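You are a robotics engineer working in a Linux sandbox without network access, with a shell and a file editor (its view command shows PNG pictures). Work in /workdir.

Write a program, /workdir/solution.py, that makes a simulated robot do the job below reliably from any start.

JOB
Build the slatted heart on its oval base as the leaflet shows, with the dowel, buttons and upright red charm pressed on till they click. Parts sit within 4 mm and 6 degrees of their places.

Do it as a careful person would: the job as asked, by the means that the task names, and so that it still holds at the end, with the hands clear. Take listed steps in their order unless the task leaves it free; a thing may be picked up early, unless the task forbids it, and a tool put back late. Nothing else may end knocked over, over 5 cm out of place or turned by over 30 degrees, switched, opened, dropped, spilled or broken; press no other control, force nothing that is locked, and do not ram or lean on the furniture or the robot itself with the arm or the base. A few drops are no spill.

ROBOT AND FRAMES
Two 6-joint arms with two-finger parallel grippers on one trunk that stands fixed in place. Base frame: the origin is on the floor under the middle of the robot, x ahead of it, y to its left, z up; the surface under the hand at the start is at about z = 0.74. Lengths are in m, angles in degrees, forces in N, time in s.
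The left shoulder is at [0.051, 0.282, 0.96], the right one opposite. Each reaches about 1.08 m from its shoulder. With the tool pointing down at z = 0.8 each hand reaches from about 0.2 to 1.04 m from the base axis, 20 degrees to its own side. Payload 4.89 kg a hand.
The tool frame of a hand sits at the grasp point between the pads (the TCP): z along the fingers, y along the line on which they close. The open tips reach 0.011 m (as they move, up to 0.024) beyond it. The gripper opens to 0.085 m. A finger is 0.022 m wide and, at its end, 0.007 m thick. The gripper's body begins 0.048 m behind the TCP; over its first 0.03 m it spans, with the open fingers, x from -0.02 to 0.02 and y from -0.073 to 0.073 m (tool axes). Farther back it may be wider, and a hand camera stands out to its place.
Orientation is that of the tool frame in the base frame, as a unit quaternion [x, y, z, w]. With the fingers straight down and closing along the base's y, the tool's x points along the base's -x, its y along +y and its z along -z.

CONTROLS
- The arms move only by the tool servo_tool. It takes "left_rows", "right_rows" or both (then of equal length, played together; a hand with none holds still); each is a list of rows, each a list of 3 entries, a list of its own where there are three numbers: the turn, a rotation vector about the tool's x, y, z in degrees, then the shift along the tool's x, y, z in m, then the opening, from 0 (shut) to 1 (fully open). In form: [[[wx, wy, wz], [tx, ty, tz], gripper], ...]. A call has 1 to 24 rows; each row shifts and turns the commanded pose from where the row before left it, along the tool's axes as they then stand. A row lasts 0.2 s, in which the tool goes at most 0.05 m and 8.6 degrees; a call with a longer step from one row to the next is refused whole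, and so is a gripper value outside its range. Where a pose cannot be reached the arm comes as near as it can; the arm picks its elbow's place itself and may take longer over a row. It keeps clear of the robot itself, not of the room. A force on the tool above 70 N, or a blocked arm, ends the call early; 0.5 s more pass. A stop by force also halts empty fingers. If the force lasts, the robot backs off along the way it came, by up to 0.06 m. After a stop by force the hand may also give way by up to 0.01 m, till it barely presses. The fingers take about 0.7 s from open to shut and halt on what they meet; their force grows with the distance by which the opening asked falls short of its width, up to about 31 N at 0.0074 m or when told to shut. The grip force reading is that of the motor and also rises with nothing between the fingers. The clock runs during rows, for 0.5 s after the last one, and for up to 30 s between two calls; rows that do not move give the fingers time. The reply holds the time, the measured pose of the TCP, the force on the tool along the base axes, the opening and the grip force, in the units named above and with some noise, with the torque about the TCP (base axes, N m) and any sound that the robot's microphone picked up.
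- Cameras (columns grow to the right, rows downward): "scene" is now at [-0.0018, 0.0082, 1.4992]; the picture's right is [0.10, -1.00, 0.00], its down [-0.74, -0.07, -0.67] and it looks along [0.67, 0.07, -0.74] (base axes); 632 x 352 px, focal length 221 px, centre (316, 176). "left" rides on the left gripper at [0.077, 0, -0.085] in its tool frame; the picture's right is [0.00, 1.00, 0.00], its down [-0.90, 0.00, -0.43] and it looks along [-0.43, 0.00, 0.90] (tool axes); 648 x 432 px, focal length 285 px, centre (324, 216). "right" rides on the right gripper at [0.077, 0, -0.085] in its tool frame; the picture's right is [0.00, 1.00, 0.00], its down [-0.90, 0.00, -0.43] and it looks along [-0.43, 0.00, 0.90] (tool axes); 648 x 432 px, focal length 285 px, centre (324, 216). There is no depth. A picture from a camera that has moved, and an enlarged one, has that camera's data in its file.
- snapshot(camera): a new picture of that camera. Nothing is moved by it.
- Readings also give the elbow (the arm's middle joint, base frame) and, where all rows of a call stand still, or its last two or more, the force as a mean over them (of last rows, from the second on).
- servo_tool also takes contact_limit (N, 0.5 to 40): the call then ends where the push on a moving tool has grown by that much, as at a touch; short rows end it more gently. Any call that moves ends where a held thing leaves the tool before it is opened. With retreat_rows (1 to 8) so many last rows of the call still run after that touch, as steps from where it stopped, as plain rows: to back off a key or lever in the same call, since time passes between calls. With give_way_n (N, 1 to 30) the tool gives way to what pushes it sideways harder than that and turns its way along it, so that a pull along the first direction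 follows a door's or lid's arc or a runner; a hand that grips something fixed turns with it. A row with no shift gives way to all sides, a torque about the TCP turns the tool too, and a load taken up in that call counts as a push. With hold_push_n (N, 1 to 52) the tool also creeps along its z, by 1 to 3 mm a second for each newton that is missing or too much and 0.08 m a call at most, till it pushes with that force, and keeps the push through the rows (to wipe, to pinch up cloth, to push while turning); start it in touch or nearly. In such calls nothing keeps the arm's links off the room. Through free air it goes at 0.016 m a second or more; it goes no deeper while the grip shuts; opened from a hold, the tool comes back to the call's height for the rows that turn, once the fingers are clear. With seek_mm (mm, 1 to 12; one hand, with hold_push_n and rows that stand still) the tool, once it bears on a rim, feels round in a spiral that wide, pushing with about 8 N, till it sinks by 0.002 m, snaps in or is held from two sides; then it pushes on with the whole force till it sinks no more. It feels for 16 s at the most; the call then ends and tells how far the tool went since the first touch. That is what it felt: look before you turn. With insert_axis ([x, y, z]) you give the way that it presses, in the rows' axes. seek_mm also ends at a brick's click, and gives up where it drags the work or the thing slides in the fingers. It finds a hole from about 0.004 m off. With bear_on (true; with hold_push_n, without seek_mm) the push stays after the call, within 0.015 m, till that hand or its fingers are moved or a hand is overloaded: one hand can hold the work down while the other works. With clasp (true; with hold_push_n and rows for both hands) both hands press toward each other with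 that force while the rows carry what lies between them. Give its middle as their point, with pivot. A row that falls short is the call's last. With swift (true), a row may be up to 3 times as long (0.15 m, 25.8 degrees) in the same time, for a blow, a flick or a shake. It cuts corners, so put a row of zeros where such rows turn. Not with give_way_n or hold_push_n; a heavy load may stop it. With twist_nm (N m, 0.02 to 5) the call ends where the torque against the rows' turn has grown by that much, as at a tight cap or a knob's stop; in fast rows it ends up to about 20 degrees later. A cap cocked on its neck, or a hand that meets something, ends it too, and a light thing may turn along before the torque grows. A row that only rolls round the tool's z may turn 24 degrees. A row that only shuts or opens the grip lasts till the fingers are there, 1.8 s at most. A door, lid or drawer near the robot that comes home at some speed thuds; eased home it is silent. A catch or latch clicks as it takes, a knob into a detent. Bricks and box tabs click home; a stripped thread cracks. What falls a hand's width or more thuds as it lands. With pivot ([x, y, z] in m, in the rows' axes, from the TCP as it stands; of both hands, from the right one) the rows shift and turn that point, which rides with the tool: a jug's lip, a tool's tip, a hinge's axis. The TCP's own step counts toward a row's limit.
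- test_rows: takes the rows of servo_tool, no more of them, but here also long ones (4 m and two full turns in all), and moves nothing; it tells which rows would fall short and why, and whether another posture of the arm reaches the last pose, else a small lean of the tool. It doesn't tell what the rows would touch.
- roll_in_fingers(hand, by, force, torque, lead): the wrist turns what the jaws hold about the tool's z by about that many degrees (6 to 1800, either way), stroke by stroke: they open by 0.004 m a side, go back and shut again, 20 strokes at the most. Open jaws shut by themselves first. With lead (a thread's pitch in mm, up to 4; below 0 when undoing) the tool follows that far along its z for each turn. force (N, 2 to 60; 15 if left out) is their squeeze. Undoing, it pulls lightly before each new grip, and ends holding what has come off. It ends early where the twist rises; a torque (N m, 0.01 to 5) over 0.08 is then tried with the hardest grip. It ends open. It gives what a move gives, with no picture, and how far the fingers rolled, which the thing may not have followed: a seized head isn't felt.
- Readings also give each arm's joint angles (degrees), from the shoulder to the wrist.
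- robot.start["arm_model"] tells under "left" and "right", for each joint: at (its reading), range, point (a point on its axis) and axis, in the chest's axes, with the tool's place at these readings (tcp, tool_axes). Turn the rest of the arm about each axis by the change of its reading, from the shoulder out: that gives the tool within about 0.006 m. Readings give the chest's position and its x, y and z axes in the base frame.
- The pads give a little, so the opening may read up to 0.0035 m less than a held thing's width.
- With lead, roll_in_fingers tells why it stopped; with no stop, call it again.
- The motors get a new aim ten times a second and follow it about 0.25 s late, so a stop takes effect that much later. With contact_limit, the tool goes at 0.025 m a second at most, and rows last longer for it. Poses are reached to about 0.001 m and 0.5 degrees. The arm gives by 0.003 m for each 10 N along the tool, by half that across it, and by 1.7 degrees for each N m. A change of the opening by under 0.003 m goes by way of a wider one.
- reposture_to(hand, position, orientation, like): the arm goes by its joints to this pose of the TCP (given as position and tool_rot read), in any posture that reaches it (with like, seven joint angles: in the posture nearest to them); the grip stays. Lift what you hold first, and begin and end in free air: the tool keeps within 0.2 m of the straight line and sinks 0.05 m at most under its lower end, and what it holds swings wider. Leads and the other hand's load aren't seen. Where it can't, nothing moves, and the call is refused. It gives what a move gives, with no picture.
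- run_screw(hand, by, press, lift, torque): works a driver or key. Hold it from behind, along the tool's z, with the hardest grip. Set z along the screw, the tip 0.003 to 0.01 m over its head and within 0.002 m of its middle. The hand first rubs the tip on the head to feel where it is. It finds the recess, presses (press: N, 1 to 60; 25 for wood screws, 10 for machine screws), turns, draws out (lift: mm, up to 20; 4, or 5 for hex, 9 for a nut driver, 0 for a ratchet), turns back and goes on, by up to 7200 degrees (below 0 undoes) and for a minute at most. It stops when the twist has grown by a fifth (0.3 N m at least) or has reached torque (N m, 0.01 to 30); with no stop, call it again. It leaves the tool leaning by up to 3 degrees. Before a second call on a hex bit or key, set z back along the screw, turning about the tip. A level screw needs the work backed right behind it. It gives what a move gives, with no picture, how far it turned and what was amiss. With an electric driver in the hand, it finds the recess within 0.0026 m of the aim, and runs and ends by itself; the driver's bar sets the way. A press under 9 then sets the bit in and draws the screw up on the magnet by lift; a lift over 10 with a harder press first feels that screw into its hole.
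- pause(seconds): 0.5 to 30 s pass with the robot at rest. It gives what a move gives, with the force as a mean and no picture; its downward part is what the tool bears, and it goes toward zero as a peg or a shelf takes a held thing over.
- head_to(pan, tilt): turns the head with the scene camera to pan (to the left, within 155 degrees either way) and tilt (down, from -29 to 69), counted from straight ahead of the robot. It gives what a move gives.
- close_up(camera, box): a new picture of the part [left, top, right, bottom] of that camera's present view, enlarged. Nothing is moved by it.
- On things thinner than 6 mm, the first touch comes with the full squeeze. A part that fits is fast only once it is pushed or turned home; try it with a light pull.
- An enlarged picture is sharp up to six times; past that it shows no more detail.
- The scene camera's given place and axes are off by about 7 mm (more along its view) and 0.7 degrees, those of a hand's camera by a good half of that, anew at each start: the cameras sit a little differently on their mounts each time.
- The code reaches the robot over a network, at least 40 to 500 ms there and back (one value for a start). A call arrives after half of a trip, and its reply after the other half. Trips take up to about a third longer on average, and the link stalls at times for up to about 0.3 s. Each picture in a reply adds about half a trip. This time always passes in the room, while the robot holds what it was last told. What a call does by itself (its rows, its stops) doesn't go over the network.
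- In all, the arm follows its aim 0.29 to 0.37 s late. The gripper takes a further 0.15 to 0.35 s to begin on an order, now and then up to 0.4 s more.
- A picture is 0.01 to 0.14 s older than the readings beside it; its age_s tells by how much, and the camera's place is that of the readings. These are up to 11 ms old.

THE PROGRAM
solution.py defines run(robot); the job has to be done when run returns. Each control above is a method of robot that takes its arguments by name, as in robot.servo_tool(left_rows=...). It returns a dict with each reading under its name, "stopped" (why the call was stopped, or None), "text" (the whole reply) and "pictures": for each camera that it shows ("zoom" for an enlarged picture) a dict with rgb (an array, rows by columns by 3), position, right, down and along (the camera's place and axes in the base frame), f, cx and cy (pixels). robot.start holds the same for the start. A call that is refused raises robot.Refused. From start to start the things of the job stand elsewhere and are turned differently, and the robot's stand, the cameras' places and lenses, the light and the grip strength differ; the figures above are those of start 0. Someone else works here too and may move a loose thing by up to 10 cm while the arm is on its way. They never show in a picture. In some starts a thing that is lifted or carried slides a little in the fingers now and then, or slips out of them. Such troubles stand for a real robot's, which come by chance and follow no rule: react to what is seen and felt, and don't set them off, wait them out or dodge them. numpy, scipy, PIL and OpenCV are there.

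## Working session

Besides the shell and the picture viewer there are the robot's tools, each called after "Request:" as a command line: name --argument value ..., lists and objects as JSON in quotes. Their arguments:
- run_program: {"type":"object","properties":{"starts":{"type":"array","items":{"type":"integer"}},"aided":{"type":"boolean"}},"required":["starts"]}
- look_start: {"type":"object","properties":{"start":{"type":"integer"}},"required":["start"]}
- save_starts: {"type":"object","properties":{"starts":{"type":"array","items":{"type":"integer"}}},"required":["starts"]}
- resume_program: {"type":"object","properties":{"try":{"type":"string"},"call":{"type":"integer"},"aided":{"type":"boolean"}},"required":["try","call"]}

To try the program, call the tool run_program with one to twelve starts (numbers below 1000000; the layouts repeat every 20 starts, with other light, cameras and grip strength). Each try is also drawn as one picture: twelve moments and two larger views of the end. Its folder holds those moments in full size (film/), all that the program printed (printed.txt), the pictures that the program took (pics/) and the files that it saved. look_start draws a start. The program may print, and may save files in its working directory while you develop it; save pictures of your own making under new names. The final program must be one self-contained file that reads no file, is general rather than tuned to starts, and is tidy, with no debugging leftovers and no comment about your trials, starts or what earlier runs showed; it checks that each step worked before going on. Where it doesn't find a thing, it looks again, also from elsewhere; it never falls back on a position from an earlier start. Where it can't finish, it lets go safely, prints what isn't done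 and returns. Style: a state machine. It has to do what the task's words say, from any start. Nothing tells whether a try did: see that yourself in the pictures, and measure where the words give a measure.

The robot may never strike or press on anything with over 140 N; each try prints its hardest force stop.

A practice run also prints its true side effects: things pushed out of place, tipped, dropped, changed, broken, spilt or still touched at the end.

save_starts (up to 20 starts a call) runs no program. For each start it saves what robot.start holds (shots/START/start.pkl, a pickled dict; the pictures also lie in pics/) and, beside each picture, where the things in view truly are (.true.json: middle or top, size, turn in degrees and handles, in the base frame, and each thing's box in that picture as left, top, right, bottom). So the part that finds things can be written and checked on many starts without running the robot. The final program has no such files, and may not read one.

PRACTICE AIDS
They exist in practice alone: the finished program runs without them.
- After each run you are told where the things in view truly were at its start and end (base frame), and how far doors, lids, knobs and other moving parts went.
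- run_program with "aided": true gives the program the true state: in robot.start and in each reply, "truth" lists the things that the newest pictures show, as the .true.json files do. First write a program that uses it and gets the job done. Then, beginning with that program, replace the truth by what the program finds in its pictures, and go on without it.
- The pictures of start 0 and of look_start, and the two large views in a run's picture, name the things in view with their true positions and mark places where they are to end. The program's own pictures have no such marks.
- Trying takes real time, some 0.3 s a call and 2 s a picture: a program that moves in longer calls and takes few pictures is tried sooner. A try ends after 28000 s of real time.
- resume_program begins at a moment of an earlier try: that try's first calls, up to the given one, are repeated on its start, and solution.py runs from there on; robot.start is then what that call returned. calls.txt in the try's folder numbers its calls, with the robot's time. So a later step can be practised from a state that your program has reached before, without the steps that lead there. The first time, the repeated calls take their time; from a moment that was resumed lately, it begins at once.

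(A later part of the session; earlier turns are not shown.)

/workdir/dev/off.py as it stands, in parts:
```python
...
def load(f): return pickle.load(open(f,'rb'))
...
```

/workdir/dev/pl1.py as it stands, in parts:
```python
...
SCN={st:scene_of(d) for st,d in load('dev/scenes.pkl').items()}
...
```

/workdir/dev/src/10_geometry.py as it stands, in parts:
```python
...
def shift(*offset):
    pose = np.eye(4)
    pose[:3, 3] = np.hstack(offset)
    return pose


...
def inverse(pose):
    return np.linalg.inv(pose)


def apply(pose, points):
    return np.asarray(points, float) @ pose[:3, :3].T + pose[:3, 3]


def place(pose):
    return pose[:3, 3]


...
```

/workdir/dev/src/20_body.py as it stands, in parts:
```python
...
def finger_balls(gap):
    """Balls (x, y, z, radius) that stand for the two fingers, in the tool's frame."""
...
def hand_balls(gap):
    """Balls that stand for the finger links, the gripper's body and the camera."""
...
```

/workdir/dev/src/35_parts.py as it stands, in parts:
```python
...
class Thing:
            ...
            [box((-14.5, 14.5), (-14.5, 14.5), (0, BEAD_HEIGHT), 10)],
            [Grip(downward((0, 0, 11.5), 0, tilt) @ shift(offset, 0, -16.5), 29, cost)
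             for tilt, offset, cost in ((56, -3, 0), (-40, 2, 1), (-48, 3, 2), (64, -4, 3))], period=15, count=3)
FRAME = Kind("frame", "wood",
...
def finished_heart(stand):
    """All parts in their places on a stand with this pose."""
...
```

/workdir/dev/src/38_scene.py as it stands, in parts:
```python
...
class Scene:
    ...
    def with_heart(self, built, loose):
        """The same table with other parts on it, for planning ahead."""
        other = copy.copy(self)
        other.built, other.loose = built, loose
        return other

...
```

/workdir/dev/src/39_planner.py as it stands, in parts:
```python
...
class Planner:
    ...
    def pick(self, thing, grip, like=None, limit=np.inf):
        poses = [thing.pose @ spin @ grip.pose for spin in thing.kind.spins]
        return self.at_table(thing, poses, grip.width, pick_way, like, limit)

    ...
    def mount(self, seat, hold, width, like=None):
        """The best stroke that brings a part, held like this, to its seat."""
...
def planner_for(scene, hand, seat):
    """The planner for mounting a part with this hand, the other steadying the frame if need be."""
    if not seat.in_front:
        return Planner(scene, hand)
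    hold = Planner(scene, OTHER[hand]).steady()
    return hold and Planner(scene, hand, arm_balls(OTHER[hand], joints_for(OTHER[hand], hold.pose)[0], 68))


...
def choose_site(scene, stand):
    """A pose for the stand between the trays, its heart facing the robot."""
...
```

```bash
cd /workdir; cat dev/src/37_spotting.py dev/src/38_scene.py dev/src/39_planner.py
```

```text
# ----------------------------------------------- spotting things by their colour

def colour_masks(view, hidden):
    """Which pixels have which of the parts' colours, judged against the table's grey."""
    logs = np.log(cv2.GaussianBlur(view.rgb, (0, 0), 0.7) + 3)
    tint, light = logs[..., ::2] - logs[..., 1:2], logs.mean(2)
    bright = ~hidden & (light > np.percentile(light[~hidden], 30))
    samples = tint[bright][::29]
    closeness = np.exp(-(cdist(samples[::11], samples) / 0.025) ** 2)
    grey = np.average(samples, 0, closeness[np.argmax(closeness.sum(1) / (1 + 4 * length(samples[::11])))])
    red, blue = (tint - grey).transpose(2, 0, 1)
    around = cv2.medianBlur((40 * light).astype(np.uint8), 101) / 40
    level = np.median(light[bright & (length(tint - grey) < 0.04)])
    return {"green": (red < -0.055) & (blue < -0.05),
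            "wood": (red - blue > 0.16) & (red > 0.03) & (red < 0.45),
            "red": red > 0.6,
            "blue": (blue - red > 0.33) & (red < -0.08),
            "purple": (red > 0.08) & (red < 0.6) & (blue > 0.27),
            "black": (light < level - 0.7) & (np.abs(red) < 0.15) & (blue > -0.05) & (blue < 0.25),
            "white": (light > np.maximum(around, level - 0.04) + 0.14) & (np.abs(red) < 0.07) & (np.abs(blue) < 0.11)}


def silhouette(view, layers, pose=np.eye(4)):
    """How much of each pixel the layers cover."""
    canvas = (draw(view, layers, pose)[0] > 0).astype(np.float32)
    return cv2.resize(canvas, tuple(view.size), interpolation=cv2.INTER_AREA)


def best_match(view, signal, window, kind, poses):
    """Slides the kind's silhouettes over a window of the signal, which is 1 on its colour,
    -1 on others and 0 where unknown. Returns the best match's quality and pose."""
    best = (-1.0, None)
    corners = points_of(kind.layers)
    for pose in poses:
        pixels = view.project(apply(pose, corners))
        low, high = np.floor(pixels.min(0)).astype(int) - 4, np.ceil(pixels.max(0)).astype(int) + 5
        if (high - low > view.size).any():
            continue
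        shape = silhouette(view.cropped(low, high), kind.layers, pose)
        kernel = shape - 0.8 * (cv2.dilate(shape, np.ones((7, 7))) - cv2.dilate(shape, np.ones((3, 3))))
        play = np.maximum(window[1] - window[0] - (high - low), 0) // 2 + 6 + (high - low) // 6
        first = (window[0] + window[1] - (high - low)) // 2 - play
        part = cv2.warpAffine(signal, np.c_[np.eye(2), -first], tuple(high - low + 2 * play))
        _, score, _, at = cv2.minMaxLoc(cv2.matchTemplate(part, kernel, cv2.TM_CCORR))
        if score / np.abs(kernel).sum() > best[0]:
            middle = apply(pose, corners.mean(0))
            moved = view.on_level(view.project(middle) + first + at - low, middle[2])
            best = score / np.abs(kernel).sum(), shift(moved - middle) @ pose
    return best


def spot(view, mask, hidden, zone, kinds, level):
    """Explains the blobs of one colour that lie in the zone by things of these kinds."""
    signal = np.where(hidden, 0, np.where(mask, 1, -1)).astype(np.float32)
    labels = cv2.connectedComponents((mask & ~hidden).astype(np.uint8))[1]
    sizes = np.bincount(labels.ravel())
    inside = np.bincount(labels[zone], minlength=len(sizes))
    found = []
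    for label in np.flatnonzero((inside >= np.maximum(12, 0.6 * sizes))[1:]) + 1:
        pixels = np.argwhere(labels == label)[:, ::-1]
        for kind in kinds:
            corners = points_of(kind.layers)
            for _ in range(kind.count):
                pixels = pixels[signal[tuple(pixels.T[::-1])] > 0]
                if len(pixels) < 12:
                    break
                middle = view.on_level(pixels.mean(0), TABLE + 5 + corners[:, 2].mean())
                poses = [flat(*middle[:2], level(kind, middle), yaw) @ shift(-corners.mean(0) * (1, 1, 0))
                         for yaw in np.arange(0, kind.period, 15 if kind.round else 6)]
                area = silhouette(view, kind.layers, poses[0]).sum()
                if view.depth(middle) < 100 or not 0.45 * area < len(pixels) < 6 * area:
                    break
                quality, pose = best_match(view, signal, (pixels.min(0), pixels.max(0)), kind, poses)
                if quality < (0.7 if kind.round else 0.55):
                    break
                signal[cv2.dilate(silhouette(view, kind.layers, pose), np.ones((3, 3))) > 0.1] = 0
                found.append(Thing(kind, pose, quality))
    return found


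def find_trays(looks):
    """The trays that the pictures show, from right to left; a look is (view, cover)."""
    sights, spotted = [], []
    for view, cover in looks:
        hidden = cover[::2, ::2] > 0
        green = colour_masks(view, hidden)["green"].astype(np.uint8)
        green = cv2.morphologyEx(cv2.morphologyEx(green, cv2.MORPH_OPEN, np.ones((3, 3))), cv2.MORPH_CLOSE, np.ones((9, 9)))
        cv2.drawContours(green, cv2.findContours(green, cv2.RETR_EXTERNAL, cv2.CHAIN_APPROX_SIMPLE)[0], -1, 1, -1)
        spotted += spot(view, green > 0, hidden, ~hidden, [TRAY], lambda kind, point: TABLE)
        painted = copy.copy(view)
        painted.rgb = np.dstack([60 * green] * 3).astype(np.float32)
        sights.append((painted, TRAY.layers, cover))
    trays = []
    for tray in sorted(spotted, key=lambda thing: -thing.quality):
        if all(length(place(tray.pose) - place(other.pose)) > 200 for other in trays):
            pose = fit(sights, tray.pose, (10, 10, 0.1, 0.1, 0.1, 4), reach=8).pose
            trays.append(Thing(TRAY, flat(*place(pose)[:2], TABLE, heading(pose) % 180 - 180)))
    return sorted(trays[:2], key=lambda tray: tray.pose[1, 3])


def find_leaflet(looks, middle):
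    """Tries places for the leaflet behind the middle of the trays; returns the best fit."""
    corners = points_of(LEAFLET.layers)[[0, 1, 3, 2]]
    outline = np.vstack([np.linspace(a, b, 14)[1:-1] for a, b in sides_of(corners)])
    poses = np.array([flat(middle[0] + x, middle[1] + y, TABLE, yaw) for x in range(260, 440, 8)
                      for y in range(-160, 161, 8) for yaw in range(-111, -68, 3)])
    points = [carried(poses, corners.mean(0) + (outline - corners.mean(0)) * grown) for grown in (0.975, 1.025)]
    worth = np.zeros(len(poses))
    for view, cover in looks:
        light = np.log(cv2.GaussianBlur(view.rgb.mean(2), (0, 0), 1.5) + 3)
        light[cover[::2, ::2] > 0] = light[[0, -1]] = light[:, [0, -1]] = np.nan
        inner, outer = (pick_out(light, view.project(ring)) for ring in points)
        worth += np.nansum(np.clip(inner - outer, -0.1, 0.15), 1)
    sights = [(view, LEAFLET.layers, cover) for view, cover in looks]
    return max((fit(sights, poses[k], (20, 20, 0.1, 0.1, 0.1, 4), reach=10) for k in np.argsort(-worth)[:12:4]),
               key=lambda found: found.support)


# ------------------------------------------------------ what is known of the table

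class Scene:
    """The trays, the leaflet, the loose parts and the parts that are built in."""

    def __init__(self, trays, leaflet):
        self.trays, self.leaflet = trays, Thing(LEAFLET, leaflet)
        self.rails = Thing(RAILS, trays[1].pose)
        self.loose, self.built = [], []
        corners = np.vstack([points_of(tray.layers()) for tray in trays])
        self.low, self.high = corners.min(0)[:2], corners.max(0)[:2]
        self.zone = np.array([self.low - (50, 230), self.high + (190, 110)])
        self.walls = [box((-500, 2000), (-2000, min(-610, self.low[1] - 270)), (0, 2000)),
                      box((leaflet[0, 3] + 170, 2000), (-2000, 2000), (0, 2000))]

    def all(self, kind):
        return [thing for thing in self.loose if thing.kind is kind]

    def find_built(self, kind):
        return next((thing for thing in self.built if thing.kind is kind), None)

    def host(self, seat):
        return self.find_built(seat.host) or self.all(seat.host)[0]

    def with_heart(self, built, loose):
        """The same table with other parts on it, for planning ahead."""
        other = copy.copy(self)
        other.built, other.loose = built, loose
        return other

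    def level(self, kind, point):
        """The height of what a thing of this kind would lie on there."""
        for tray in self.trays:
            if (np.abs(apply(inverse(tray.pose), point)[:2]) < (137, 157)).all():
                return TABLE + (13 if tray is self.trays[1] and kind in (*SLATS, FRAME) else 5)
        return TABLE

    def obstacles(self, without=()):
        things = [*self.trays, self.rails, self.leaflet, *self.loose, *self.built]
        return self.walls + [piece for thing in things if thing not in without for piece in thing.boxes()]

    def covers(self, view, things):
        layers = [layer for thing in things for layer in thing.layers()]
        return cv2.dilate(silhouette(view, layers), np.ones((5, 5))) > 0.2

    def update(self, view, cover):
        """Takes in a picture from above: drops what is plainly gone, adds what shows."""
        masks = colour_masks(view, cover[::2, ::2] > 0)
        hidden = (cover[::2, ::2] > 0) | self.covers(view, [self.leaflet, *self.built])
        ground = view.on_level(np.indices(view.size).T, TABLE + 10)
        zone = ((ground[..., :2] > self.zone[0]) & (ground[..., :2] < self.zone[1])).all(2)
        zone &= (length(ground - place(view.camera)) < 760) & (view.depth(ground) > 0)
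        clear = zone & ~hidden & ~self.covers(view, self.all(DOWEL))
        clear[:12] = clear[-12:] = clear[:, :12] = clear[:, -12:] = False
        glare = (view.rgb.min(2) > 248)[zone].mean() > 0.3 if zone.any() else True
        for thing in [] if glare else list(self.loose):
            shape = silhouette(view, thing.layers()) > 0.6
            if shape.any() and clear[shape].mean() > 0.9 and masks[thing.kind.colour][shape].mean() < 0.25:
                self.loose.remove(thing)
        for kinds in ((BASE, BLACK), (WHITE,), (BLUE,), (PURPLE,), (CHARM,), (FRAME, HOLDER), (BEAD, BUTTON)):
            if FRAME in kinds:
                hidden |= self.covers(view, [self.rails, *self.all(PURPLE)]) | masks["black"]
            if BEAD in kinds:
                hidden |= self.covers(view, self.all(FRAME) + self.all(HOLDER))
            wanted = [kind for kind in kinds if self.still_needed(kind)]
            for thing in spot(view, masks[kinds[0].colour], hidden, zone, wanted, self.level):
                self.add(thing)

    def still_needed(self, kind):
        return kind.count - sum(thing.kind is kind for thing in self.built)

    def add(self, thing):
        """Notes a sighting, unless a larger or better one stands for the same thing."""
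        def overlap(small, large):
            middle = apply(small.pose, small.kind.bulk[0].pose[:3, 3])
            return min(piece.distance(middle) for piece in large.boxes()) < 4

        rivals = [other for other in self.loose if other.kind is thing.kind and thing.kind.count == 1
                  or other.kind.colour == thing.kind.colour and (overlap(thing, other) or overlap(other, thing))]
        if all((rival.kind.round, -rival.quality) > (thing.kind.round, -thing.quality) for rival in rivals):
            self.loose = [other for other in self.loose if other not in rivals] + [thing]


# ------------------------------------------------------------------- planning

APPROACH, LOOK_GAP, LET_GO_EARLY = 60.0, 40.0, 7.0
PARKED = {hand: joints_for(hand, downward((380, y, 1190), 180, 0))[0] for hand, y in zip(HANDS, (400, -400))}
OTHER = dict(zip(HANDS, HANDS[::-1]))


def arm_balls(hand, joints, gap):
    """A whole arm as balls (x, y, z, radius) in the base frame."""
    poses, links = forward(hand, joints)
    tool = np.vstack([hand_balls(gap), finger_balls(gap)[::3]])
    return np.c_[np.vstack([links[0], carried(poses, tool)[0]]), np.r_[LINK_RADII, tool[:, 3]]]


@dataclass
class Stroke:
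    """A checked straight way of the tool: its pose at the work and the posture to begin in."""
    pose: np.ndarray
    joints: np.ndarray
    cost: float
    gap: float


@dataclass
class Plan:
    thing: Thing
    hand: str
    grip: Grip
    stroke: Stroke
    cost: float


def best_stroke(space, poses, way, fingers_meet, postures=(False,), like=None, limit=np.inf):
    """Of some tool poses, the one whose way is free and the easiest to reach, or None."""
    like = PARKED[space.hand] if like is None else like
    ways = np.array([way(pose) for pose in poses])
    options = []
    for flipped in postures:
        joints = joints_for(space.hand, ways, flipped).reshape(len(ways), -1, 6)
        effort = length((joints[:, 0] - like) * JOINT_COST) / 30 + 5 * flipped
        effort += np.maximum(np.abs(joints[..., 5]).max(1) - 155, 0) / 3 + np.maximum(28 - joints[..., 2].min(1), 0) / 2
        smooth = np.abs(np.diff(joints, axis=1)).max((1, 2)) < 40
        options += [(effort[k], poses[k], joints[k]) for k in np.flatnonzero(smooth)]
    best = None
    for effort, pose, joints in sorted(options, key=lambda option: option[0]):
        if effort >= (best.cost if best else limit):
            break
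        room = space.room(joints, fingers_meet).min()
        cost = effort + 2.5 * max(0, 5 - room)
        if room > 0.3 and cost < (best.cost if best else limit):
            best = Stroke(pose, joints[0], cost, space.gap)
    return best


def pick_way(pose):
    return [pose @ shift(0, 0, -back) for back in (APPROACH, 35, 18, 7, 0)] + [shift(0, 0, up) @ pose for up in (25, APPROACH)]


def put_way(pose):
    return pick_way(pose)[::-1]


class Planner:
    """Finds strokes for one arm among the scene's things, the other arm standing as given."""

    def __init__(self, scene, hand, other_arm=None):
        self.scene, self.hand = scene, hand
        self.other_arm = arm_balls(OTHER[hand], PARKED[OTHER[hand]], FULL_GAP) if other_arm is None else other_arm

    def space(self, gap, without=(), load=()):
        return Space(self.hand, gap, self.scene.obstacles(without), self.other_arm, load)

    def at_table(self, thing, poses, width, way, like=None, limit=np.inf):
        """The best stroke to take a thing from where it lies, or to leave it there."""
        level = min(points_of(thing.layers())[:, 2])
        tips = finger_balls(width)
        poses = [pose for pose in poses if (apply(pose, tips[:, :3])[:, 2] - tips[:, 3]).min() > level + 0.2]
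        best = None
        for spare, penalty in ((11, 0), (6, 5)) if poses else ():
            space = self.space(min(width + spare, FULL_GAP), [thing])
            standing_up = [piece for piece in space.boxes if piece.top > level + 1]
            found = best_stroke(space, poses, way, standing_up, like=like, limit=(best.cost if best else limit) - penalty)
            if found:
                best, best.cost = found, found.cost + penalty
        return best

    def pick(self, thing, grip, like=None, limit=np.inf):
        poses = [thing.pose @ spin @ grip.pose for spin in thing.kind.spins]
        return self.at_table(thing, poses, grip.width, pick_way, like, limit)

    def put(self, thing, hold, width):
        poses = [thing.pose @ spin @ inverse(hold) for spin in thing.kind.spins]
        return self.at_table(thing, poses, width, put_way)

    def mount(self, seat, hold, width, like=None):
        """The best stroke that brings a part, held like this, to its seat."""
        seated = self.scene.host(seat).pose @ seat.pose
        outward = seated[:3, :3] @ seat.axis
        last = LET_GO_EARLY if seat.kind in SLATS else 0

        def way(pose):
            ahead = [shift(out * outward) @ pose for out in np.linspace(seat.travel + LOOK_GAP, last, 6)]
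            return ahead + [ahead[-1] @ shift(0, 0, -back) for back in (25, APPROACH)]

        poses = [seated @ spin @ inverse(hold) for spin in seat.kind.spins]
        space = self.space(width + 7)
        passed = self.scene.obstacles([self.scene.host(seat)]) if seat.kind is BEAD else space.boxes
        return best_stroke(space, poses, way, passed, (False, True), like)

    def steady(self):
        """The best stroke to take hold of the frame from behind."""
        frame = self.scene.find_built(FRAME)
        ideal = self.scene.find_built(STAND).pose @ FRAME_SEAT.pose
        space = self.space(FULL_GAP - 3, [frame])
        found = []
        for grip in STEADYING_GRIPS:
            stroke = best_stroke(space, [ideal @ grip.pose], lambda pose: pick_way(pose)[:5], [])
            found += [(stroke.cost + grip.cost, stroke)] if stroke else []
        return min(found, key=lambda option: option[0])[1] if found else None

    def mountable(self, seat):
        """The grips with which the part can be mounted, each with that stroke, best first."""
        pairs = [(grip, self.mount(seat, inverse(grip.pose), grip.width)) for grip in seat.kind.grips]
        return sorted((pair for pair in pairs if pair[1]), key=lambda pair: pair[0].cost + pair[1].cost)

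    def fetch(self, thing, mountable):
        """The best plan to pick a thing up with one of these grips, or None."""
        best = None
        for grip, mount in mountable:
            spent = grip.cost + mount.cost
            stroke = self.pick(thing, grip, limit=best.cost - spent if best else np.inf)
            if stroke:
                best = Plan(thing, self.hand, grip, stroke, spent + stroke.cost)
        return best

    def look_at(self, point, distance, directions):
        """A free posture from which the camera sees the point, from the first direction that has one."""
        space = self.space(FULL_GAP)
        for side, tilt in directions:
            ray = place(NOMINAL_MOUNT) + distance * turn(Y, -12)[:3, 2]
            joints = joints_for(self.hand, downward(point, side, tilt) @ shift(-ray))[0]
            if not np.isnan(joints).any() and joints[2] > 20 and space.room(joints)[0] > 15:
                return joints
        return None


def planner_for(scene, hand, seat):
    """The planner for mounting a part with this hand, the other steadying the frame if need be."""
    if not seat.in_front:
        return Planner(scene, hand)
    hold = Planner(scene, OTHER[hand]).steady()
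    return hold and Planner(scene, hand, arm_balls(OTHER[hand], joints_for(OTHER[hand], hold.pose)[0], 68))


def workable(scene):
    """Whether the arms can do the hardest steps on the scene's finished heart."""
    whole = scene.built
    for number, hand in ((4, "right"), (5, "left"), (8, "left"), (9, "right"), (15, "right"), (16, "right"), (17, "right")):
        seat = LEAFLET_ORDER[number]
        planner = planner_for(scene.with_heart(whole[:number], []), hand, seat)
        if not planner or not any(planner.mount(seat, inverse(grip.pose), grip.width) for grip in seat.kind.grips):
            return False
    return True


def choose_site(scene, stand):
    """A pose for the stand between the trays, its heart facing the robot."""
    fixed = [piece for thing in (*scene.trays, scene.leaflet) for piece in thing.boxes()]
    others = np.array([place(thing.pose) for thing in scene.loose if thing is not stand])
    outline = oval(0, 3)
    sites = np.array([flat(x, y, TABLE, yaw) for x in np.arange(scene.low[0] + 40, scene.high[0] - 40, 15)
                      for y in np.arange(*(tray.pose[1, 3] for tray in scene.trays), 8) for yaw in range(-110, -69, 10)])
    room = room_around(carried(sites, outline), np.zeros(len(outline)), fixed)
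    crowd = np.clip(3 - cdist(sites[:, :3, 3], others) / 55, 0, 1).sum(1)
    costs = [abs(site[0, 3] - 550) / 18 + abs(heading(site) + 90) / 5 for site in sites] + crowd + np.maximum(25 - room, 0) / 3
    for k in [k for k in np.argsort(costs) if room[k] > 7][:150:3]:
        if workable(scene.with_heart(finished_heart(sites[k]), [])):
            return sites[k]
    raise Trouble("there is no room to build between the trays")


def free_spots(scene, thing):
    """Poses in which the thing could lie well clear of everything, the handiest first."""
    outline = np.vstack([piece.balls() for piece in thing.kind.bulk])
    handy = place(scene.trays[thing.kind in SLATS].pose) * (1, 0.8, 1) - (40, 0, 0)
    handy[0] = np.clip(handy[0], 480, 680)
    spots = [flat(x, y, scene.level(thing.kind, (x, y, TABLE)), yaw)
             for x in np.arange(scene.low[0] + 15, scene.high[0], 22) for y in np.arange(scene.low[1] - 80, scene.high[1], 22)
             for yaw in np.arange(-90, thing.kind.period - 90, 45)]
    spots = np.array(sorted(spots, key=lambda spot: length(place(spot) - handy) + abs(wrap(heading(spot) + 90)) / 4))
    points = carried(spots, outline)
    room = np.zeros(len(spots))
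    for level in np.unique(spots[:, 2, 3]):
        here = spots[:, 2, 3] == level
        room[here] = room_around(points[here], outline[:, 3],
                                 [piece for piece in scene.obstacles([thing]) if piece.top > level + 1])
    on_table = points[..., 0].min(1) > scene.low[0] - 10
    return [spot for least in ((26, 500), (12, 26)) for spot in spots[on_table & (room > least[0]) & (room <= least[1])]]
```

```bash
cd /workdir; cat dev/src/40_arm.py dev/help.py dev/off.py dev/pl1.py dev/sv.py dev/det3.py
```

```text
# ----------------------------------------------------------- moving an arm

class Arm:
    """One arm with its gripper and camera. It remembers the pose that it was last told."""

    def __init__(self, link, hand):
        self.link, self.hand = link, hand
        self.aim = self.pose
        self.opening = min(self.gap, FULL_GAP)
        self.mount = NOMINAL_MOUNT
        self.camera_offsets = []
        self.held, self.hold = None, None

    def reading(self, name):
        return self.link.last[f"{self.hand}_{name}"]

    @property
    def pose(self):
        pose = shift(1000 * np.array(self.reading("position")))
        pose[:3, :3] = Rotation.from_quat(self.reading("tool_rot")).as_matrix()
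        return pose

    @property
    def joints(self):
        return np.delete(self.reading("joint angles"), 2)

    @property
    def gap(self):
        return 1000 * self.reading("finger_gap")

    @property
    def force(self):
        return np.array(self.link.last.get(f"{self.hand}_mean force") or self.reading("wrist_force"))

    def balls(self):
        return arm_balls(self.hand, self.joints, self.gap)

    def follow(self, poses, still=0, **options):
        """Plays the poses as rows; returns why the robot stopped early, or None."""
        poses = list(poses)
        poses += [poses[-1] if poses else self.aim] * still
        for first in range(0, len(poses), 24):
            rows = []
            for pose in poses[first:first + 24]:
                step = difference(self.aim, pose)
                rows.append([step[3:].round(5).tolist(), (step[:3] / 1000).round(7).tolist(),
                             float(self.opening / FULL_GAP)])
                self.aim = pose
            reply = self.link.call("servo_tool", **{f"{self.hand}_rows": rows}, **options)
            astray = difference(self.aim, self.pose)
            if reply["stopped"] or "hold_push_n" in options or length(astray[:3]) > 15:
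                self.aim = self.pose
            if reply["stopped"]:
                return reply["stopped"]
        return None

    def slide(self, goal, step=45.0, still=0, **options):
        return self.follow(straight(self.aim, goal, step), still, **options)

    def lift(self, rise, step=30.0):
        return self.slide(shift(0, 0, rise) @ self.aim, step)

    def set_gap(self, gap):
        self.opening = float(np.clip(gap, 0, FULL_GAP))
        self.follow([], still=1)

    def settle(self, goal, within=0.4, free=None):
        """Corrects the pose by the readings; the direction named free does not count."""
        for _ in range(4):
            miss = place(goal) - place(self.pose)
            if free is not None:
                miss -= free * (miss @ free)
            if length(miss) < within and length(difference(self.pose, goal)[3:]) < 0.5:
                break
            self.aim = self.pose
            self.slide(goal, still=1)
        self.aim = self.pose

    def travel(self, path, pace=1.0):
        """Goes through the postures; returns why the robot stopped early, or None."""
        joints = np.vstack([np.linspace(a, b, 2 + int(np.abs(b - a).max() * 2))
                            for a, b in zip(path, path[1:])])
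        poses = forward(self.hand, joints)[0]
        bent = np.abs(joints[:, 4]) > WRIST_STRAIGHT
        bent[[0, -1]] = True
        rows, last = [], 0
        for k in np.flatnonzero(bent)[1:]:
            if not bent[k - 1]:
                stopped = self.follow(rows) or self.swing_wrist(poses[k], joints[k])
                if stopped:
                    return stopped
                rows, last = [], k
                continue
            step = difference(poses[last], poses[k])
            share = max(length(step[:3]) / 36, length(step[3:]) / 6.5,
                        np.abs(joints[k] - joints[last]).max() / 9)
            if share > pace or k == len(joints) - 1 or not bent[k + 1]:
                rows += straight(rows[-1] if rows else self.aim, poses[k], 48, 8.4)
                last = k
        return self.follow(rows, still=1)

    def swing_wrist(self, pose, joints):
        """Takes the wrist through its straight position, which rows cannot do."""
        reply = self.link.call(
            "reposture_to", hand=self.hand, position=(place(pose) / 1000).tolist(),
            orientation=Rotation.from_matrix(pose[:3, :3]).as_quat().tolist(),
            like=np.insert(joints, 2, 0).tolist())
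        self.aim = self.pose if reply["stopped"] else pose
        return reply["stopped"]

    def view(self, points=None, border=0.0):
        """A picture from the hand's camera, enlarged to the points if there are any."""
        if points is None:
            picture = self.link.picture("snapshot", self.hand, camera=self.hand)
        else:
            window = window_around(self.pose @ self.mount, self.link.lens[self.hand], points, border)
            picture = self.link.picture("close_up", "zoom", camera=self.hand, box=window)
        camera = shift(1000 * np.array(picture["position"]))
        axes = np.array([picture["right"], picture["down"], picture["along"]]).T
        camera[:3, :3] = Rotation.from_matrix(axes).as_matrix()
        tool = camera @ inverse(NOMINAL_MOUNT)
        self.camera_offsets.append(place(self.pose) - place(tool))
        tool = shift(np.median(self.camera_offsets, 0)) @ tool
        return View(picture, tool, self.mount, self.gap)

    def calibrate(self):
        """Finds how the camera sits on the hand from the look of its own fingers."""
        sights = []
        for gap in (17, 50, FULL_GAP):
            self.set_gap(gap)
            self.follow([], still=1)
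            view = self.view(apply(self.pose, [(11, -50, -25), (11, 50, -25), (11, 0, 26), (10, 0, -54)]), 9)
            view.camera = NOMINAL_MOUNT
            sights.append((view, gripper_edges(view.gap), None))
        best = max((fit(sights, shift(depth * NOMINAL_MOUNT[:3, 2]), (5, 5, 5, 0.4, 0.4, 0.4), search=8)
                    for depth in (-7, -2, 2, 7)), key=lambda found: found.support)
        if best.support > 0.75:
            self.mount = inverse(best.pose) @ NOMINAL_MOUNT
        return best.support > 0.75


class Link:
    """The connection to the robot: its newest readings and the clicks that it has heard."""

    def __init__(self, robot):
        self.robot, self.last, self.clicks = robot, robot.start, 0
        self.lens = {hand: robot.start["pictures"][hand] for hand in HANDS}

    def call(self, control, **arguments):
        try:
            self.last = getattr(self.robot, control)(**arguments)
        except self.robot.Refused as refusal:
            raise Trouble(f"{control} was refused: {refusal}") from refusal
        self.clicks += "snap" in str(self.last.get("heard", ""))
        return self.last

    def picture(self, control, name, **arguments):
        return getattr(self.robot, control)(**arguments)["pictures"][name]


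# ---- dev helpers
import pickle,time as _time
np.set_printoptions(precision=2,suppress=True,linewidth=200)
def save(name,obj): pickle.dump(obj,open(name+'.pkl','wb'))
def vdict(v): return dict(rgb=v.rgb.astype('uint8'),f=v.f,centre=v.centre,tool=v.tool,camera=v.camera,gap=v.gap)
class DevCell:
    def __init__(s,robot):
        s.robot=robot;s.link=Link(robot);s.arms={h:Arm(s.link,h) for h in HANDS};s.boxes=[]
    def other(s,a): return s.arms['left' if a.hand=='right' else 'right']
    def space(s,a,load=()): return Space(a.hand,max(a.gap,a.opening if a.held is None else 0),s.boxes,s.other(a).balls(),load)
    def go(s,a,pose,flipped=False,load=()):
        q=joints_for(a.hand,pose,flipped)[0]
        if np.isnan(q).any(): raise Trouble('no ik')
        sp=s.space(a,load);r=sp.room(q)[0]
        if r<0: raise Trouble(f'goal collides {r}')
        path=sp.route(a.joints,q)
        if path is None: raise Trouble('no route')
        st=a.travel(path)
        d=difference(pose,a.pose)
        if st or length(d[:3])>3: print('GO',a.hand,len(path),st,d[:3],a.joints-q)
    def truth(s):
        return {o['name']+str(i):o for i,o in enumerate(s.robot.snapshot(camera='scene').get('truth',[]))}
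def cam_at(point,side,tilt,dist,ang=12):
    """tool pose whose camera sees the point at dist, ang degrees from the tool axis toward the fingers"""
    T=downward((0,0,0),side,tilt)
    ray=np.array([-np.sin(np.radians(ang)),0,np.cos(np.radians(ang))])
    return shift(np.array(point)-apply(T,np.array([77,0,-85])+dist*ray))@T
import sys;sys.path.insert(0,'/workdir/dev')
from show import *
import glob as _g,time,json
exec(''.join(open(f).read() for f in sorted(_g.glob('/workdir/dev/src/*.py'))))
np.set_printoptions(precision=2,suppress=True,linewidth=200)
def mkview(d,mount=None):
    v=View(dict(rgb=d['rgb'],f=d['f'],cx=d['centre'][0]+.5,cy=d['centre'][1]+.5),d['tool'],NOMINAL_MOUNT if mount is None else mount,d['gap'])
    if mount is None: v.camera=d['camera']
    return v
def load(f): return pickle.load(open(f,'rb'))
def overlay(view,layers,pose,cover=None,gamma=.7,up=1):
    im=(255*(view.rgb/255)**gamma).astype('uint8')
    if up!=1: im=cv2.resize(im,None,fx=up,fy=up,interpolation=cv2.INTER_CUBIC)
    P,N=outline_samples(view,layers,pose,cover)
    if len(P):
        px=view.project(apply(pose,P));m,c=nearest_edges(cv2.GaussianBlur(view.rgb,(0,0),.9),px,N,3)
        for p,mm,cc in zip((px+.5)*up-.5,m,c):
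            im[min(int(round(p[1])),im.shape[0]-1),min(int(round(p[0])),im.shape[1]-1)]=(0,255,0) if abs(mm)<1 and cc>4 else (255,0,255)
    return im
exec(open('/workdir/dev/off.py').read())
KN={k.name:k for k in (*PARTS,HOLDER,DOWEL)}
def scene_of(d):
    sc=Scene([Thing(TRAY,p) for p in d['trays']],d['leaflet']);sc.loose=[Thing(KN[n],p) for n,p in d['loose']];return sc
SCN={st:scene_of(d) for st,d in load('dev/scenes.pkl').items()}
if __name__=='__main__' and 'pl1' in sys.argv[0]:
  for st,sc in SCN.items():
    t=time.time()
    sc.loose.append(Thing(DOWEL,sc.all(HOLDER)[0].pose));seat=LEAFLET_ORDER[0];o=[]
    for h in HANDS:
        p=Planner(sc,h);pl=p.fetch(sc.all(DOWEL)[0],p.mountable(seat));o.append(pl and round(pl.cost))
    base=sc.all(BASE)[0]
    try: site=choose_site(sc,base)
    except Trouble: print(st,o,'no site',sc.low,time.time()-t);continue
    print(st,'dowel',o,'site',place(site)[:2].round(),round(heading(site)),'low',sc.low.round(),round(time.time()-t,1),end=' ')
    whole=finished_heart(site);loose=[t for t in sc.loose if t.kind not in(BASE,DOWEL)];bad=[];t=time.time()
    for n,hand in((1,'right'),(4,'right'),(5,'left'),(6,'left'),(7,'left'),(8,'left'),(15,'right'),(17,'right')):
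        seat=LEAFLET_ORDER[n];p=planner_for(sc.with_heart(whole[:n],loose),hand,seat);m=p.mountable(seat)
        for th in sc.all(seat.kind):
            pl=p.fetch(th,m)
            if not pl: bad.append(f'{th.kind.name}{(place(th.pose)-place(site))[:2].round().astype(int)}')
    print(*bad,round(time.time()-t,1))
exec(open('/workdir/dev/off.py').read())
MT=load('dev/mounts.pkl')
SV={}
for f in sorted(glob.glob('runs/01[345]_start*/data.pkl')):
    st=int(f.split('start')[1].split('/')[0]);D=load(f);vs=[]
    for h,d,balls in D['views']:
        v=mkview(d,MT[st,h]);v.hand=h;v.balls=balls;vs.append(v)
    tr=D['truth'] or json.load(open(glob.glob(f'shots/{st}/**/*scene.true.json',recursive=True)[0]))['things']
    SV[st]=(vs,tr)
SV=dict(sorted(SV.items()))
exec(open('/workdir/dev/sv.py').read())
NAME={'oval base':BASE,'large bead':BEAD,'batten frame':FRAME,'white slat':WHITE,'blue slat':BLUE,'purple slat':PURPLE,'black slat':BLACK,'square dowel':HOLDER,'wooden button':BUTTON,'red heart charm':CHARM}
def centre(t): P=points_of(t.kind.layers);return apply(t.pose,(P.min(0)+P.max(0))/2)
SC={}
for st,(vs,tr) in SV.items():
    if len(sys.argv)>1 and str(st) not in sys.argv: continue
    t=time.time();looks=[(v,draw_balls(v,v.balls,gripper_cover(v))) for v in vs]
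    trays=find_trays(looks);sc=Scene(trays,find_leaflet(looks,np.mean([place(k.pose) for k in trays],0)).pose)
    for l in looks: sc.update(*l)
    o=[];used=[];err=[]
    for g in tr:
        if g['name'] not in NAME: continue
        k=NAME[g['name']];c=np.array(g['centre'])*1000-(0,0,93*(k is HOLDER));b=min(sc.all(k),key=lambda t:length(centre(t)-c),default=None)
        if b is None or length(centre(b)-c)>12: o.append(f"MISS {k.name} {c[:2]}");continue
        used.append(b);e=length(centre(b)-c);a=0 if k.round else abs(wrap(heading(b.pose)-g['yaw'],k.period))
        if e>4 or (a>6 and not(k is PURPLE and a>174)) or b.quality<.65: o.append(f'{k.name} e{e:.0f} a{a:.0f} q{b.quality:.2f}')
    print(st,[len(sc.all(k)) for k in PARTS],*o,'| other',[(t.kind.name,*place(t.pose)[:2].round().tolist(),round(float(t.quality),2)) for t in sc.loose if t not in used and t.kind is not HOLDER and (t.quality<.65 or len(sc.all(t.kind))>t.kind.count)],round(time.time()-t,1))
    SC[st]=dict(trays=[t.pose for t in sc.trays],leaflet=sc.leaflet.pose,loose=[(t.kind.name,t.pose) for t in sc.loose])
if len(sys.argv)==1: pickle.dump(SC,open('dev/scenes.pkl','wb'))
```

View /workdir/start0/pics/000_scene.png

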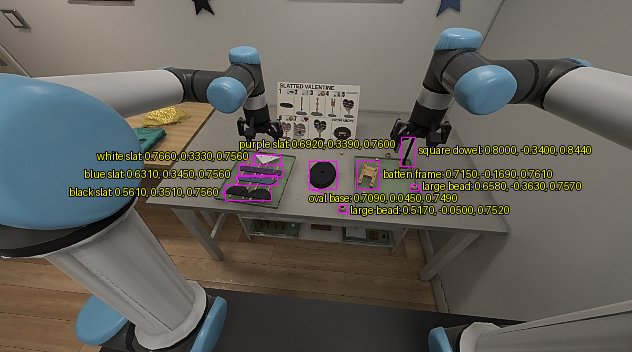

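```bash
cd /workdir; ls pics | head -50; cat > dev/pl2.py <<'E'
exec(open('/workdir/dev/pl1.py').read())
sc=SCN[0]
sc.loose.append(Thing(DOWEL,sc.all(HOLDER)[0].pose))
base=sc.all(BASE)[0];site=choose_site(sc,base)
whole=finished_heart(site);loose=[t for t in sc.loose if t.kind not in(BASE,DOWEL)]
seat=LEAFLET_ORDER[1]
p=planner_for(sc.with_heart(whole[:1],loose),'right',seat)
for g in BEAD.grips:
    m=p.mount(seat,inverse(g.pose),g.width)
    tips=finger_balls(g.width)
    print('grip',place(g.pose),g.cost,'mount',m and m.cost,'lowest',(apply(g.pose,tips[:,:3])[:,2]-tips[:,3]).min(), 'body', (apply(g.pose,hand_balls(40)[:,:3])[:,2]-hand_balls(40)[:,3]).min())
    for th in sc.all(BEAD):
        s=p.pick(th,g);print('   ',place(th.pose),s and s.cost)
E
python3 dev/pl2.py
```

```text
a.png
b.png
c.png
d.png
e.png
f.png
m.png
m2.png
o_black.png
o_blue.png
o_purple.png
o_white.png
r0.png
r1.png
sheet0.png
sheet1.png
grip [-15.36   0.    18.24] 0 mount 4.515890341218911 lowest -4.1746543885202705 body 11.030101933570513
    [514.9  -49.13 740.  ] None
    [ 656.5  -362.37  745.  ] None
    [ 862.98 -277.12  740.  ] None
    [444.55 501.06 740.  ] None
grip [12.14  0.   22.85] 1 mount 4.1435331901636605 lowest -2.4292122496155777 body 21.113217728759132
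    [514.9  -49.13 740.  ] None
    [ 656.5  -362.37  745.  ] None
    [ 862.98 -277.12  740.  ] None
    [444.55 501.06 740.  ] None
grip [14.27  0.   20.31] 2 mount 4.215487966432333 lowest -3.771952717944213 body 6.609883049793023
    [514.9  -49.13 740.  ] None
    [ 656.5  -362.37  745.  ] None
    [ 862.98 -277.12  740.  ] None
    [444.55 501.06 740.  ] None
grip [-16.58   0.    15.14] 3 mount 4.5387846442616615 lowest -5.1710607873780425 body -0.7882258774593929
    [514.9  -49.13 740.  ] None
    [ 656.5  -362.37  745.  ] None
    [ 862.98 -277.12  740.  ] None
    [444.55 501.06 740.  ] None
```

```bash
cd /workdir; python3 - <<'E'
import re
s=open('dev/src/35_parts.py').read()
s=s.replace("""shift(offset, 0, -16.5), 29, cost)
             for tilt, offset, cost in ((56, -3, 0), (-40, 2, 1), (-48, 3, 2), (64, -4, 3))]""","""shift(4 * np.sign(tilt), 0, -17.5), 29, cost)
             for tilt, cost in ((56, 0), (-40, 1), (-48, 2), (64, 3))]""")
open('dev/src/35_parts.py','w').write(s)
E
python3 dev/pl2.py; time python3 dev/pl1.py
```

```text
grip [-12.27   0.    24.6 ] 0 mount 4.515362754878571 lowest 2.1878015228357697 body 17.392557844926554
    [514.9  -49.13 740.  ] 4.191029842451599
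    [ 656.5  -362.37  745.  ] 6.11745987044952
    [ 862.98 -277.12  740.  ] None
    [444.55 501.06 740.  ] 12.883711058648906
grip [ 8.18  0.   27.48] 1 mount 4.147266027098616 lowest 2.1935578516226393 body 25.73598782999735
    [514.9  -49.13 740.  ] 4.238971846420918
    [ 656.5  -362.37  745.  ] 4.970493746812395
    [ 862.98 -277.12  740.  ] 8.097424439733647
    [444.55 501.06 740.  ] 7.030743060597709
grip [10.33  0.   26.18] 2 mount 4.213753269893101 lowest 2.0991916667564077 body 12.481027434493644
    [514.9  -49.13 740.  ] 5.127547062787111
    [ 656.5  -362.37  745.  ] 5.231923419020633
    [ 862.98 -277.12  740.  ] None
    [444.55 501.06 740.  ] 7.154938330012308
grip [-13.98   0.    22.77] 3 mount 4.532599354321929 lowest 2.457662729804369 body 6.840497639723019
    [514.9  -49.13 740.  ] 9.125939187439805
    [ 656.5  -362.37  745.  ] 8.218844651606862
    [ 862.98 -277.12  740.  ] None
    [444.55 501.06 740.  ] None
0 dowel [None, 10] site [549.  99.] -90 low [ 494. -385.] 2.0 5.6
1 dowel [10, 11] site [541.  16.] -90 low [ 246. -436.] 1.8 button[  32 -188] 8.2
2 dowel [9, 11] site [541.  56.] -90 low [ 246. -436.] 1.7 frame[ 26 -39] black slat[-241  270] 4.5
3 dowel [None, 10] site [642.  90.] -90 low [ 602. -385.] 1.5 purple slat[134  70] button[ 39 -36] 7.5
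4 dowel [None, 11] site [641.  90.] -90 low [ 601. -385.] 1.3 frame[  38 -111] button[50  5] 10.2
5 dowel [None, 9] site [ 551. -138.] -90 low [ 376. -534.] 1.0 bead[-42  -1] purple slat[-40 165] 5.9
6 dowel [None, 10] site [613. -39.] -90 low [ 573. -435.] 1.3 button[-50  54] button[ 24 -46] button[42 21] button[ 61 141] 16.8
7 dowel [None, 10] site [565.  99.] -90 low [ 525. -385.] 1.5 bead[-15 -85] frame[ 148 -254] button[ 33 -37] 7.8
8 dowel [10, 10] site [558.  98.] -90 low [ 353. -386.] 1.1 4.8
9 dowel [None, 10] site [556.  56.] -90 low [ 441. -436.] 0.8 frame[-33  -1] 3.9
10 dowel [9, 10] site [554. 156.] -90 low [ 274. -336.] 1.0 black slat[-219  270] button[-266 -469] 3.0
11 dowel [None, 10] site [549.  83.] -90 low [ 464. -449.] 0.9 bead[ -87 -322] button[18 43] 6.6
12 dowel [12, 8] site [ 550. -115.] -90 low [ 270. -535.] 0.8 charm[-300 -292] 5.2
13 dowel [10, 9] site [550.  57.] -90 low [ 255. -435.] 1.2 black slat[-244  274] 5.2
15 dowel [10, 9] site [555. 123.] -90 low [ 275. -385.] 1.0 black slat[-223  261] 4.3
16 dowel [None, 10] site [614. 100.] -90 low [ 574. -336.] 1.0 bead[-18   5] bead[ 69 -36] button[-31 -69] button[53 38] 13.2
real	2m13.950s
user	2m7.568s
sys	0m0.512s
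```

```bash
cd /workdir; cat dev/d1.py; cat dev/d2.py | head -60; cat dev/show.py; ls runs/016_start0; head -30 runs/016_start0/calls.txt | cut -c1-220
```

```text
def run(robot):
    c=DevCell(robot);out={'views':[],'fingers':[],'ba':[],'truth':[]}
    tr=robot.start['truth'];dow=[o for o in tr if 'dowel' in o['name']][0]['centre'];dx=dow[0]*1000
    base=np.array([o for o in tr if 'oval' in o['name']][0]['centre'])*1000
    for a in c.arms.values():
        p=place(a.pose);a.slide(downward((min(p[0],600),p[1],1180),180,0))
    c.boxes=[box((dx+90,dx+350),(-400,400),(740,1010)),box((dx-20,dx+20),(dow[1]*1000-20,dow[1]*1000+20),(740,950))]
    R=c.arms['right'];L=c.arms['left'];c.go(L,downward((400,560,1150),180,0))
    for h,y in(('right',-260),('left',200)):
        a=c.arms[h]
        for x,t in((370,0),(640,-8),(720,-22)):
            c.go(a,downward((x,y,1180 if x<700 else 1150),180,t));a.follow([],still=1)
            out['views'].append((h,vdict(a.view()),c.other(a).balls()))
        for g in(85,50,17):
            if g!=85: a.set_gap(g);a.follow([],still=2)
            pts=apply(a.pose,[(11,-50,-25),(11,50,-25),(11,0,26),(-19,0,-48)])
            out['fingers'].append((h,vdict(a.view(pts,8))))
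        a.opening=85
        if robot.start['left_position'][0] in BA:
            rng=np.random.default_rng(0);cand=[];sp=c.space(a)
            c.boxes[0]=box((dx+120,dx+350),(-400,400),(740,1010));sp=c.space(a)
            while len(cand)<16:
                P=np.array([dx+175,base[1]+rng.uniform(-60,60),850.]);tilt=rng.uniform(-85,-15);ray=np.array([-np.sin(.25),0,np.cos(.25)])
                T=turn(Z,rng.uniform(-55,55))@downward((0,0,0),180,tilt)@turn(Z,rng.uniform(-170,170))
                T=shift(P-apply(T,np.array([77,0,-85])+rng.uniform(210,300)*ray))@T
                q=joints_for(h,T)[0]
                if np.isnan(q).any() or sp.room(q)[0]<20 or (T[:3,:3]@ray)[0]<0.45: continue
                cand.append((q,T))
            while cand:
                cand.sort(key=lambda e:np.abs((e[0]-a.joints)*JOINT_COST).max());q,T=cand.pop(0)
                try: c.go(a,T)
                except Trouble as e: print(h,e);continue
                a.follow([],still=2);out['ba'].append((h,vdict(a.view())))
        c.go(a,downward((400,np.sign(y)*560,1150),180,0))
    out['truth']=tr;print('ok')
    save('data',out)
BA=[0.4937,0.5497]
def run(robot):
    c=DevCell(robot);out={}
    tr=robot.start['truth']
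    for a in c.arms.values():
        p=place(a.pose);a.slide(downward((min(p[0],600),p[1],1180),180,0))
    c.boxes=[box((900,1150),(-400,400),(740,1010)),box((780,820),(-360,-320),(740,950)),box((400,1000),(-600,600),(740,780))]
    for h,y in(('right',-260),('left',260)):
        a=c.arms[h];c.go(a,downward((720,y,1150),180,-22));print(a.calibrate(),difference(NOMINAL_MOUNT,a.mount))
    R=c.arms['right'];L=c.arms['left']
    def shoot(a,name,P,size,dist,dirs):
        for side,tilt in dirs:
            try: c.go(a,cam_at(P,side,tilt,dist,2))
            except Trouble as e: print(name,side,tilt,e);continue
            a.follow([],still=2);out.setdefault(name,[]).append(vdict(a.view([P],size)))
    D=[(180,0),(180,-40),(180,35),(110,-35),(250,-35),(95,30),(265,30)]
    for n,P in(('black',(561,351,759)),('blue',(631,345,759)),('purple',(692,339,759)),('white',(766,333,759))):
        shoot(L,n,P,85,210,D[:5])
    c.go(L,downward((400,560,1150),180,0))
    shoot(R,'base',(709,45,755),100,220,D+[(180,-62)])
    shoot(R,'basehole',(709,45,759),15,160,D[:5])
    shoot(R,'frame',(715,-169,763),85,200,D+[(180,-60)])
    shoot(R,'bead',(517,-50,752),20,160,D[:5]+[(180,-60)])
    shoot(R,'charm',(726,-313,752),22,170,D+[(180,-60)])
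    shoot(R,'button',BUT,14,160,D[:5]+[(180,-60)])
    shoot(R,'dowel',(800,-340,850),115,260,[(180,-60),(140,-60),(220,-60)])
    shoot(R,'doweltop',(800,-340,935),18,160,[(180,-60),(140,-60),(220,-60),(180,-20)])
    shoot(R,'dowelfoot',(800,-340,765),35,200,[(180,-60),(140,-60),(220,-60)])
    save('data',out)
BUT=(589,-14,747)
import pickle,numpy as np,cv2,sys,glob
from PIL import Image,ImageDraw
def sheet(ims,cols,name='m',scale=1,gamma=1,labels=None,rot=False):
    out=[]
    for k,im in enumerate(ims):
        im=np.clip(np.asarray(im,float),0,255)
        if im.ndim==2: im=np.dstack([im]*3)
        im=(255*(im/255)**gamma).astype('uint8')
        if rot: im=im[::-1,::-1]
        im=Image.fromarray(np.ascontiguousarray(im))
        if scale!=1: im=im.resize((int(im.width*scale),int(im.height*scale)),Image.LANCZOS)
        ImageDraw.Draw(im).text((3,3),str(labels[k] if labels else k),fill=(255,255,0));out.append(im)
    w=max(i.width for i in out);h=max(i.height for i in out)
    W=Image.new('RGB',(w*cols,h*((len(out)+cols-1)//cols)))
    for k,i in enumerate(out):W.paste(i,((k%cols)*w,(k//cols)*h))
    W.save(f'/workdir/pics/{name}.png')
def lib():
    g={}
    exec(''.join(open(f).read() for f in sorted(glob.glob('/workdir/dev/src/*.py'))),g);return g
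calls.txt
data.pkl
film
film.png
pics
printed.txt
solution.py
1 1.6 s servo_tool
2 3.0 s servo_tool
3 5.2 s servo_tool
4 7.0 s servo_tool
5 8.1 s servo_tool
6 8.4 s close_up
7 10.1 s servo_tool
8 11.2 s servo_tool
9 11.4 s close_up
10 13.3 s servo_tool
11 14.3 s servo_tool
12 14.6 s close_up
13 17.1 s servo_tool
14 19.0 s servo_tool
15 20.0 s servo_tool
16 20.2 s close_up
17 22.0 s servo_tool
18 23.0 s servo_tool
19 23.3 s close_up
20 25.1 s servo_tool
21 26.3 s servo_tool
22 26.6 s close_up
23 29.9 s servo_tool
24 31.2 s servo_tool
25 31.5 s close_up
26 34.3 s servo_tool
27 35.6 s servo_tool
28 35.9 s close_up
29 39.7 s servo_tool
30 41.0 s servo_tool
```

```bash
cd /workdir; python3 - <<'E'
import json,glob
t=json.load(open(glob.glob('shots/0/**/*scene.true.json',recursive=True)[0]))
print(t.keys())
for o in t['things'][:4]: print(o)
print([o['name'] for o in t['things']])
E
grep -rl "leaflet" dev/e*.py | head; ls runs
```

```text
dict_keys(['time_s', 'things'])
{'name': 'oval base', 'centre': [0.709, 0.045, 0.749], 'size': [0.176, 0.128, 0.019], 'yaw': 173.0, 'tilt': 0, 'foot_top_z': [0.74, 0.759], 'box': [309, 161, 336, 189]}
{'name': 'large bead', 'centre': [0.658, -0.363, 0.757], 'size': [0.03, 0.028, 0.023], 'yaw': -70.0, 'tilt': 0, 'foot_top_z': [0.745, 0.768], 'box': [410, 184, 418, 190]}
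{'name': 'large bead', 'centre': [0.863, -0.278, 0.752], 'size': [0.03, 0.028, 0.023], 'yaw': 15.0, 'tilt': 0, 'foot_top_z': [0.74, 0.763]}
{'name': 'large bead', 'centre': [0.517, -0.05, 0.752], 'size': [0.03, 0.028, 0.023], 'yaw': 122.0, 'tilt': 0, 'foot_top_z': [0.74, 0.763], 'box': [338, 205, 346, 212]}
['oval base', 'large bead', 'large bead', 'large bead', 'batten frame', 'white slat', 'blue slat', 'purple slat', 'black slat', 'square dowel', 'wooden button', 'wooden button', 'wooden button', 'wooden button', 'wooden button', 'wooden button']
dev/e1.py
002_start0
003_start0
004_start0
005_start0
006_start0
007_start0
008_start0
009_start0
010_start0
011_start0
012_start0
013_start0
014_start1
014_start13
014_start2
015_start10
015_start11
015_start12
015_start15
015_start16
015_start3
015_start4
015_start5
015_start6
015_start7
015_start8
015_start9
016_start0
```

```bash
cd /workdir; grep -h -i -E "stopped|snap|heard" runs/00[5-9]_start0/printed.txt runs/01[0-2]_start0/printed.txt | cut -c1-260 | head -40; sed -n 1,80p dev/e9.py
```

```text
{'stopped': None, 'text': 'every row is in reach', 'every row is in reach': '', 'pictures': {}}
{'stopped': None, 'time': 88.7, 'left_position': [0.551, 0.3517, 1.0488], 'left_tool_rot': [0.001, 1.0, -0.002, 0.0], 'left_wrist_force': [-1.0, 0.7, -0.7], 'left_mean force': [0.16, -0.05, -0.15], 'left_moment': [0.02, -0.01, -0.02], 'left_finger_gap': 0.0852
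{'stopped': None, 'text': 'taken', 'taken': ''}
dn10 t=38.8 r [0.7027 0.0455 0.8257] e[-0.7 -0.2  2. ] r[ 0.  -0.   0.1] F[0.33, -0.2, 3.87] M[0.02, -0.02, -0.01] gap 0.0098 31.2  {'heard': 'snap'}
thread t=106.0 r [0.7014 0.0406 0.9779] e[ 0.9 -0.1 39.1] r[-0.1 -0.2 -0.2] F[0.3, -0.4, 0.5] M[-0.03, -0.01, 0.02] gap 0.0287 31.1 stopped in row 2 (right hand): the force on the tool changed by as much as was asked; the commanded pose now lies on the row's l
def run(robot):
    d=Dev(robot);h='right'
    R=Rz(60)@Ry(-90)@DOWN
    d.c[h]=(d.c[h][0],R)
    d.move(h,V(0.58,-0.2,1.0))
    d.move(h,V(0.62,-0.27,0.85),DOWN)
    for g in(1,0.8,0.6,0.4,0.3,0.2,0):
        d.move(h,V(0.62,-0.27,0.775),DOWN,g=g,still=4)
        zz=0.745+0.011+0.013*np.sqrt(1-g*g)
        d.move(h,V(0.62,-0.27,zz-0.004),DOWN,v=0.004,still=4,tag=f'TOUCH {g}')
    d.move(h,V(0.62,-0.27,0.80),DOWN)
    B=V(0.56,-0.322,0.745)
    d.move(h,B+V(0,0,0.06),DOWN,g=0.35)
    d.move(h,B+V(0,0,0.0255),DOWN,v=0.02)
    d.grip(h,0)
    d.move(h,B+V(0,0,0.2),DOWN)
    d.zoom(h,B+V(0,0,0.18),0.03,'g0')
    f=R[:,2];ex=V(f[1],-f[0],0)
    tip=V(0.707,0.044,0.9535+0.0128)-f*0.023+ex*(0.027-0.0007)
    T=tip-f*0.0255
    d.move(h,T-f*0.1,R)
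    d.move(h,T-f*0.015,R)
    d.zoom(h,tip-f*0.01,0.03,'g1')
    d.move(h,T,R)
    for k in range(9):
        d.by(h,f*0.002,still=3,tag=f'in{k}')
        if k in(2,5,8):d.truth('base','dowel','frame')
    d.zoom(h,tip,0.03,'g2')
```

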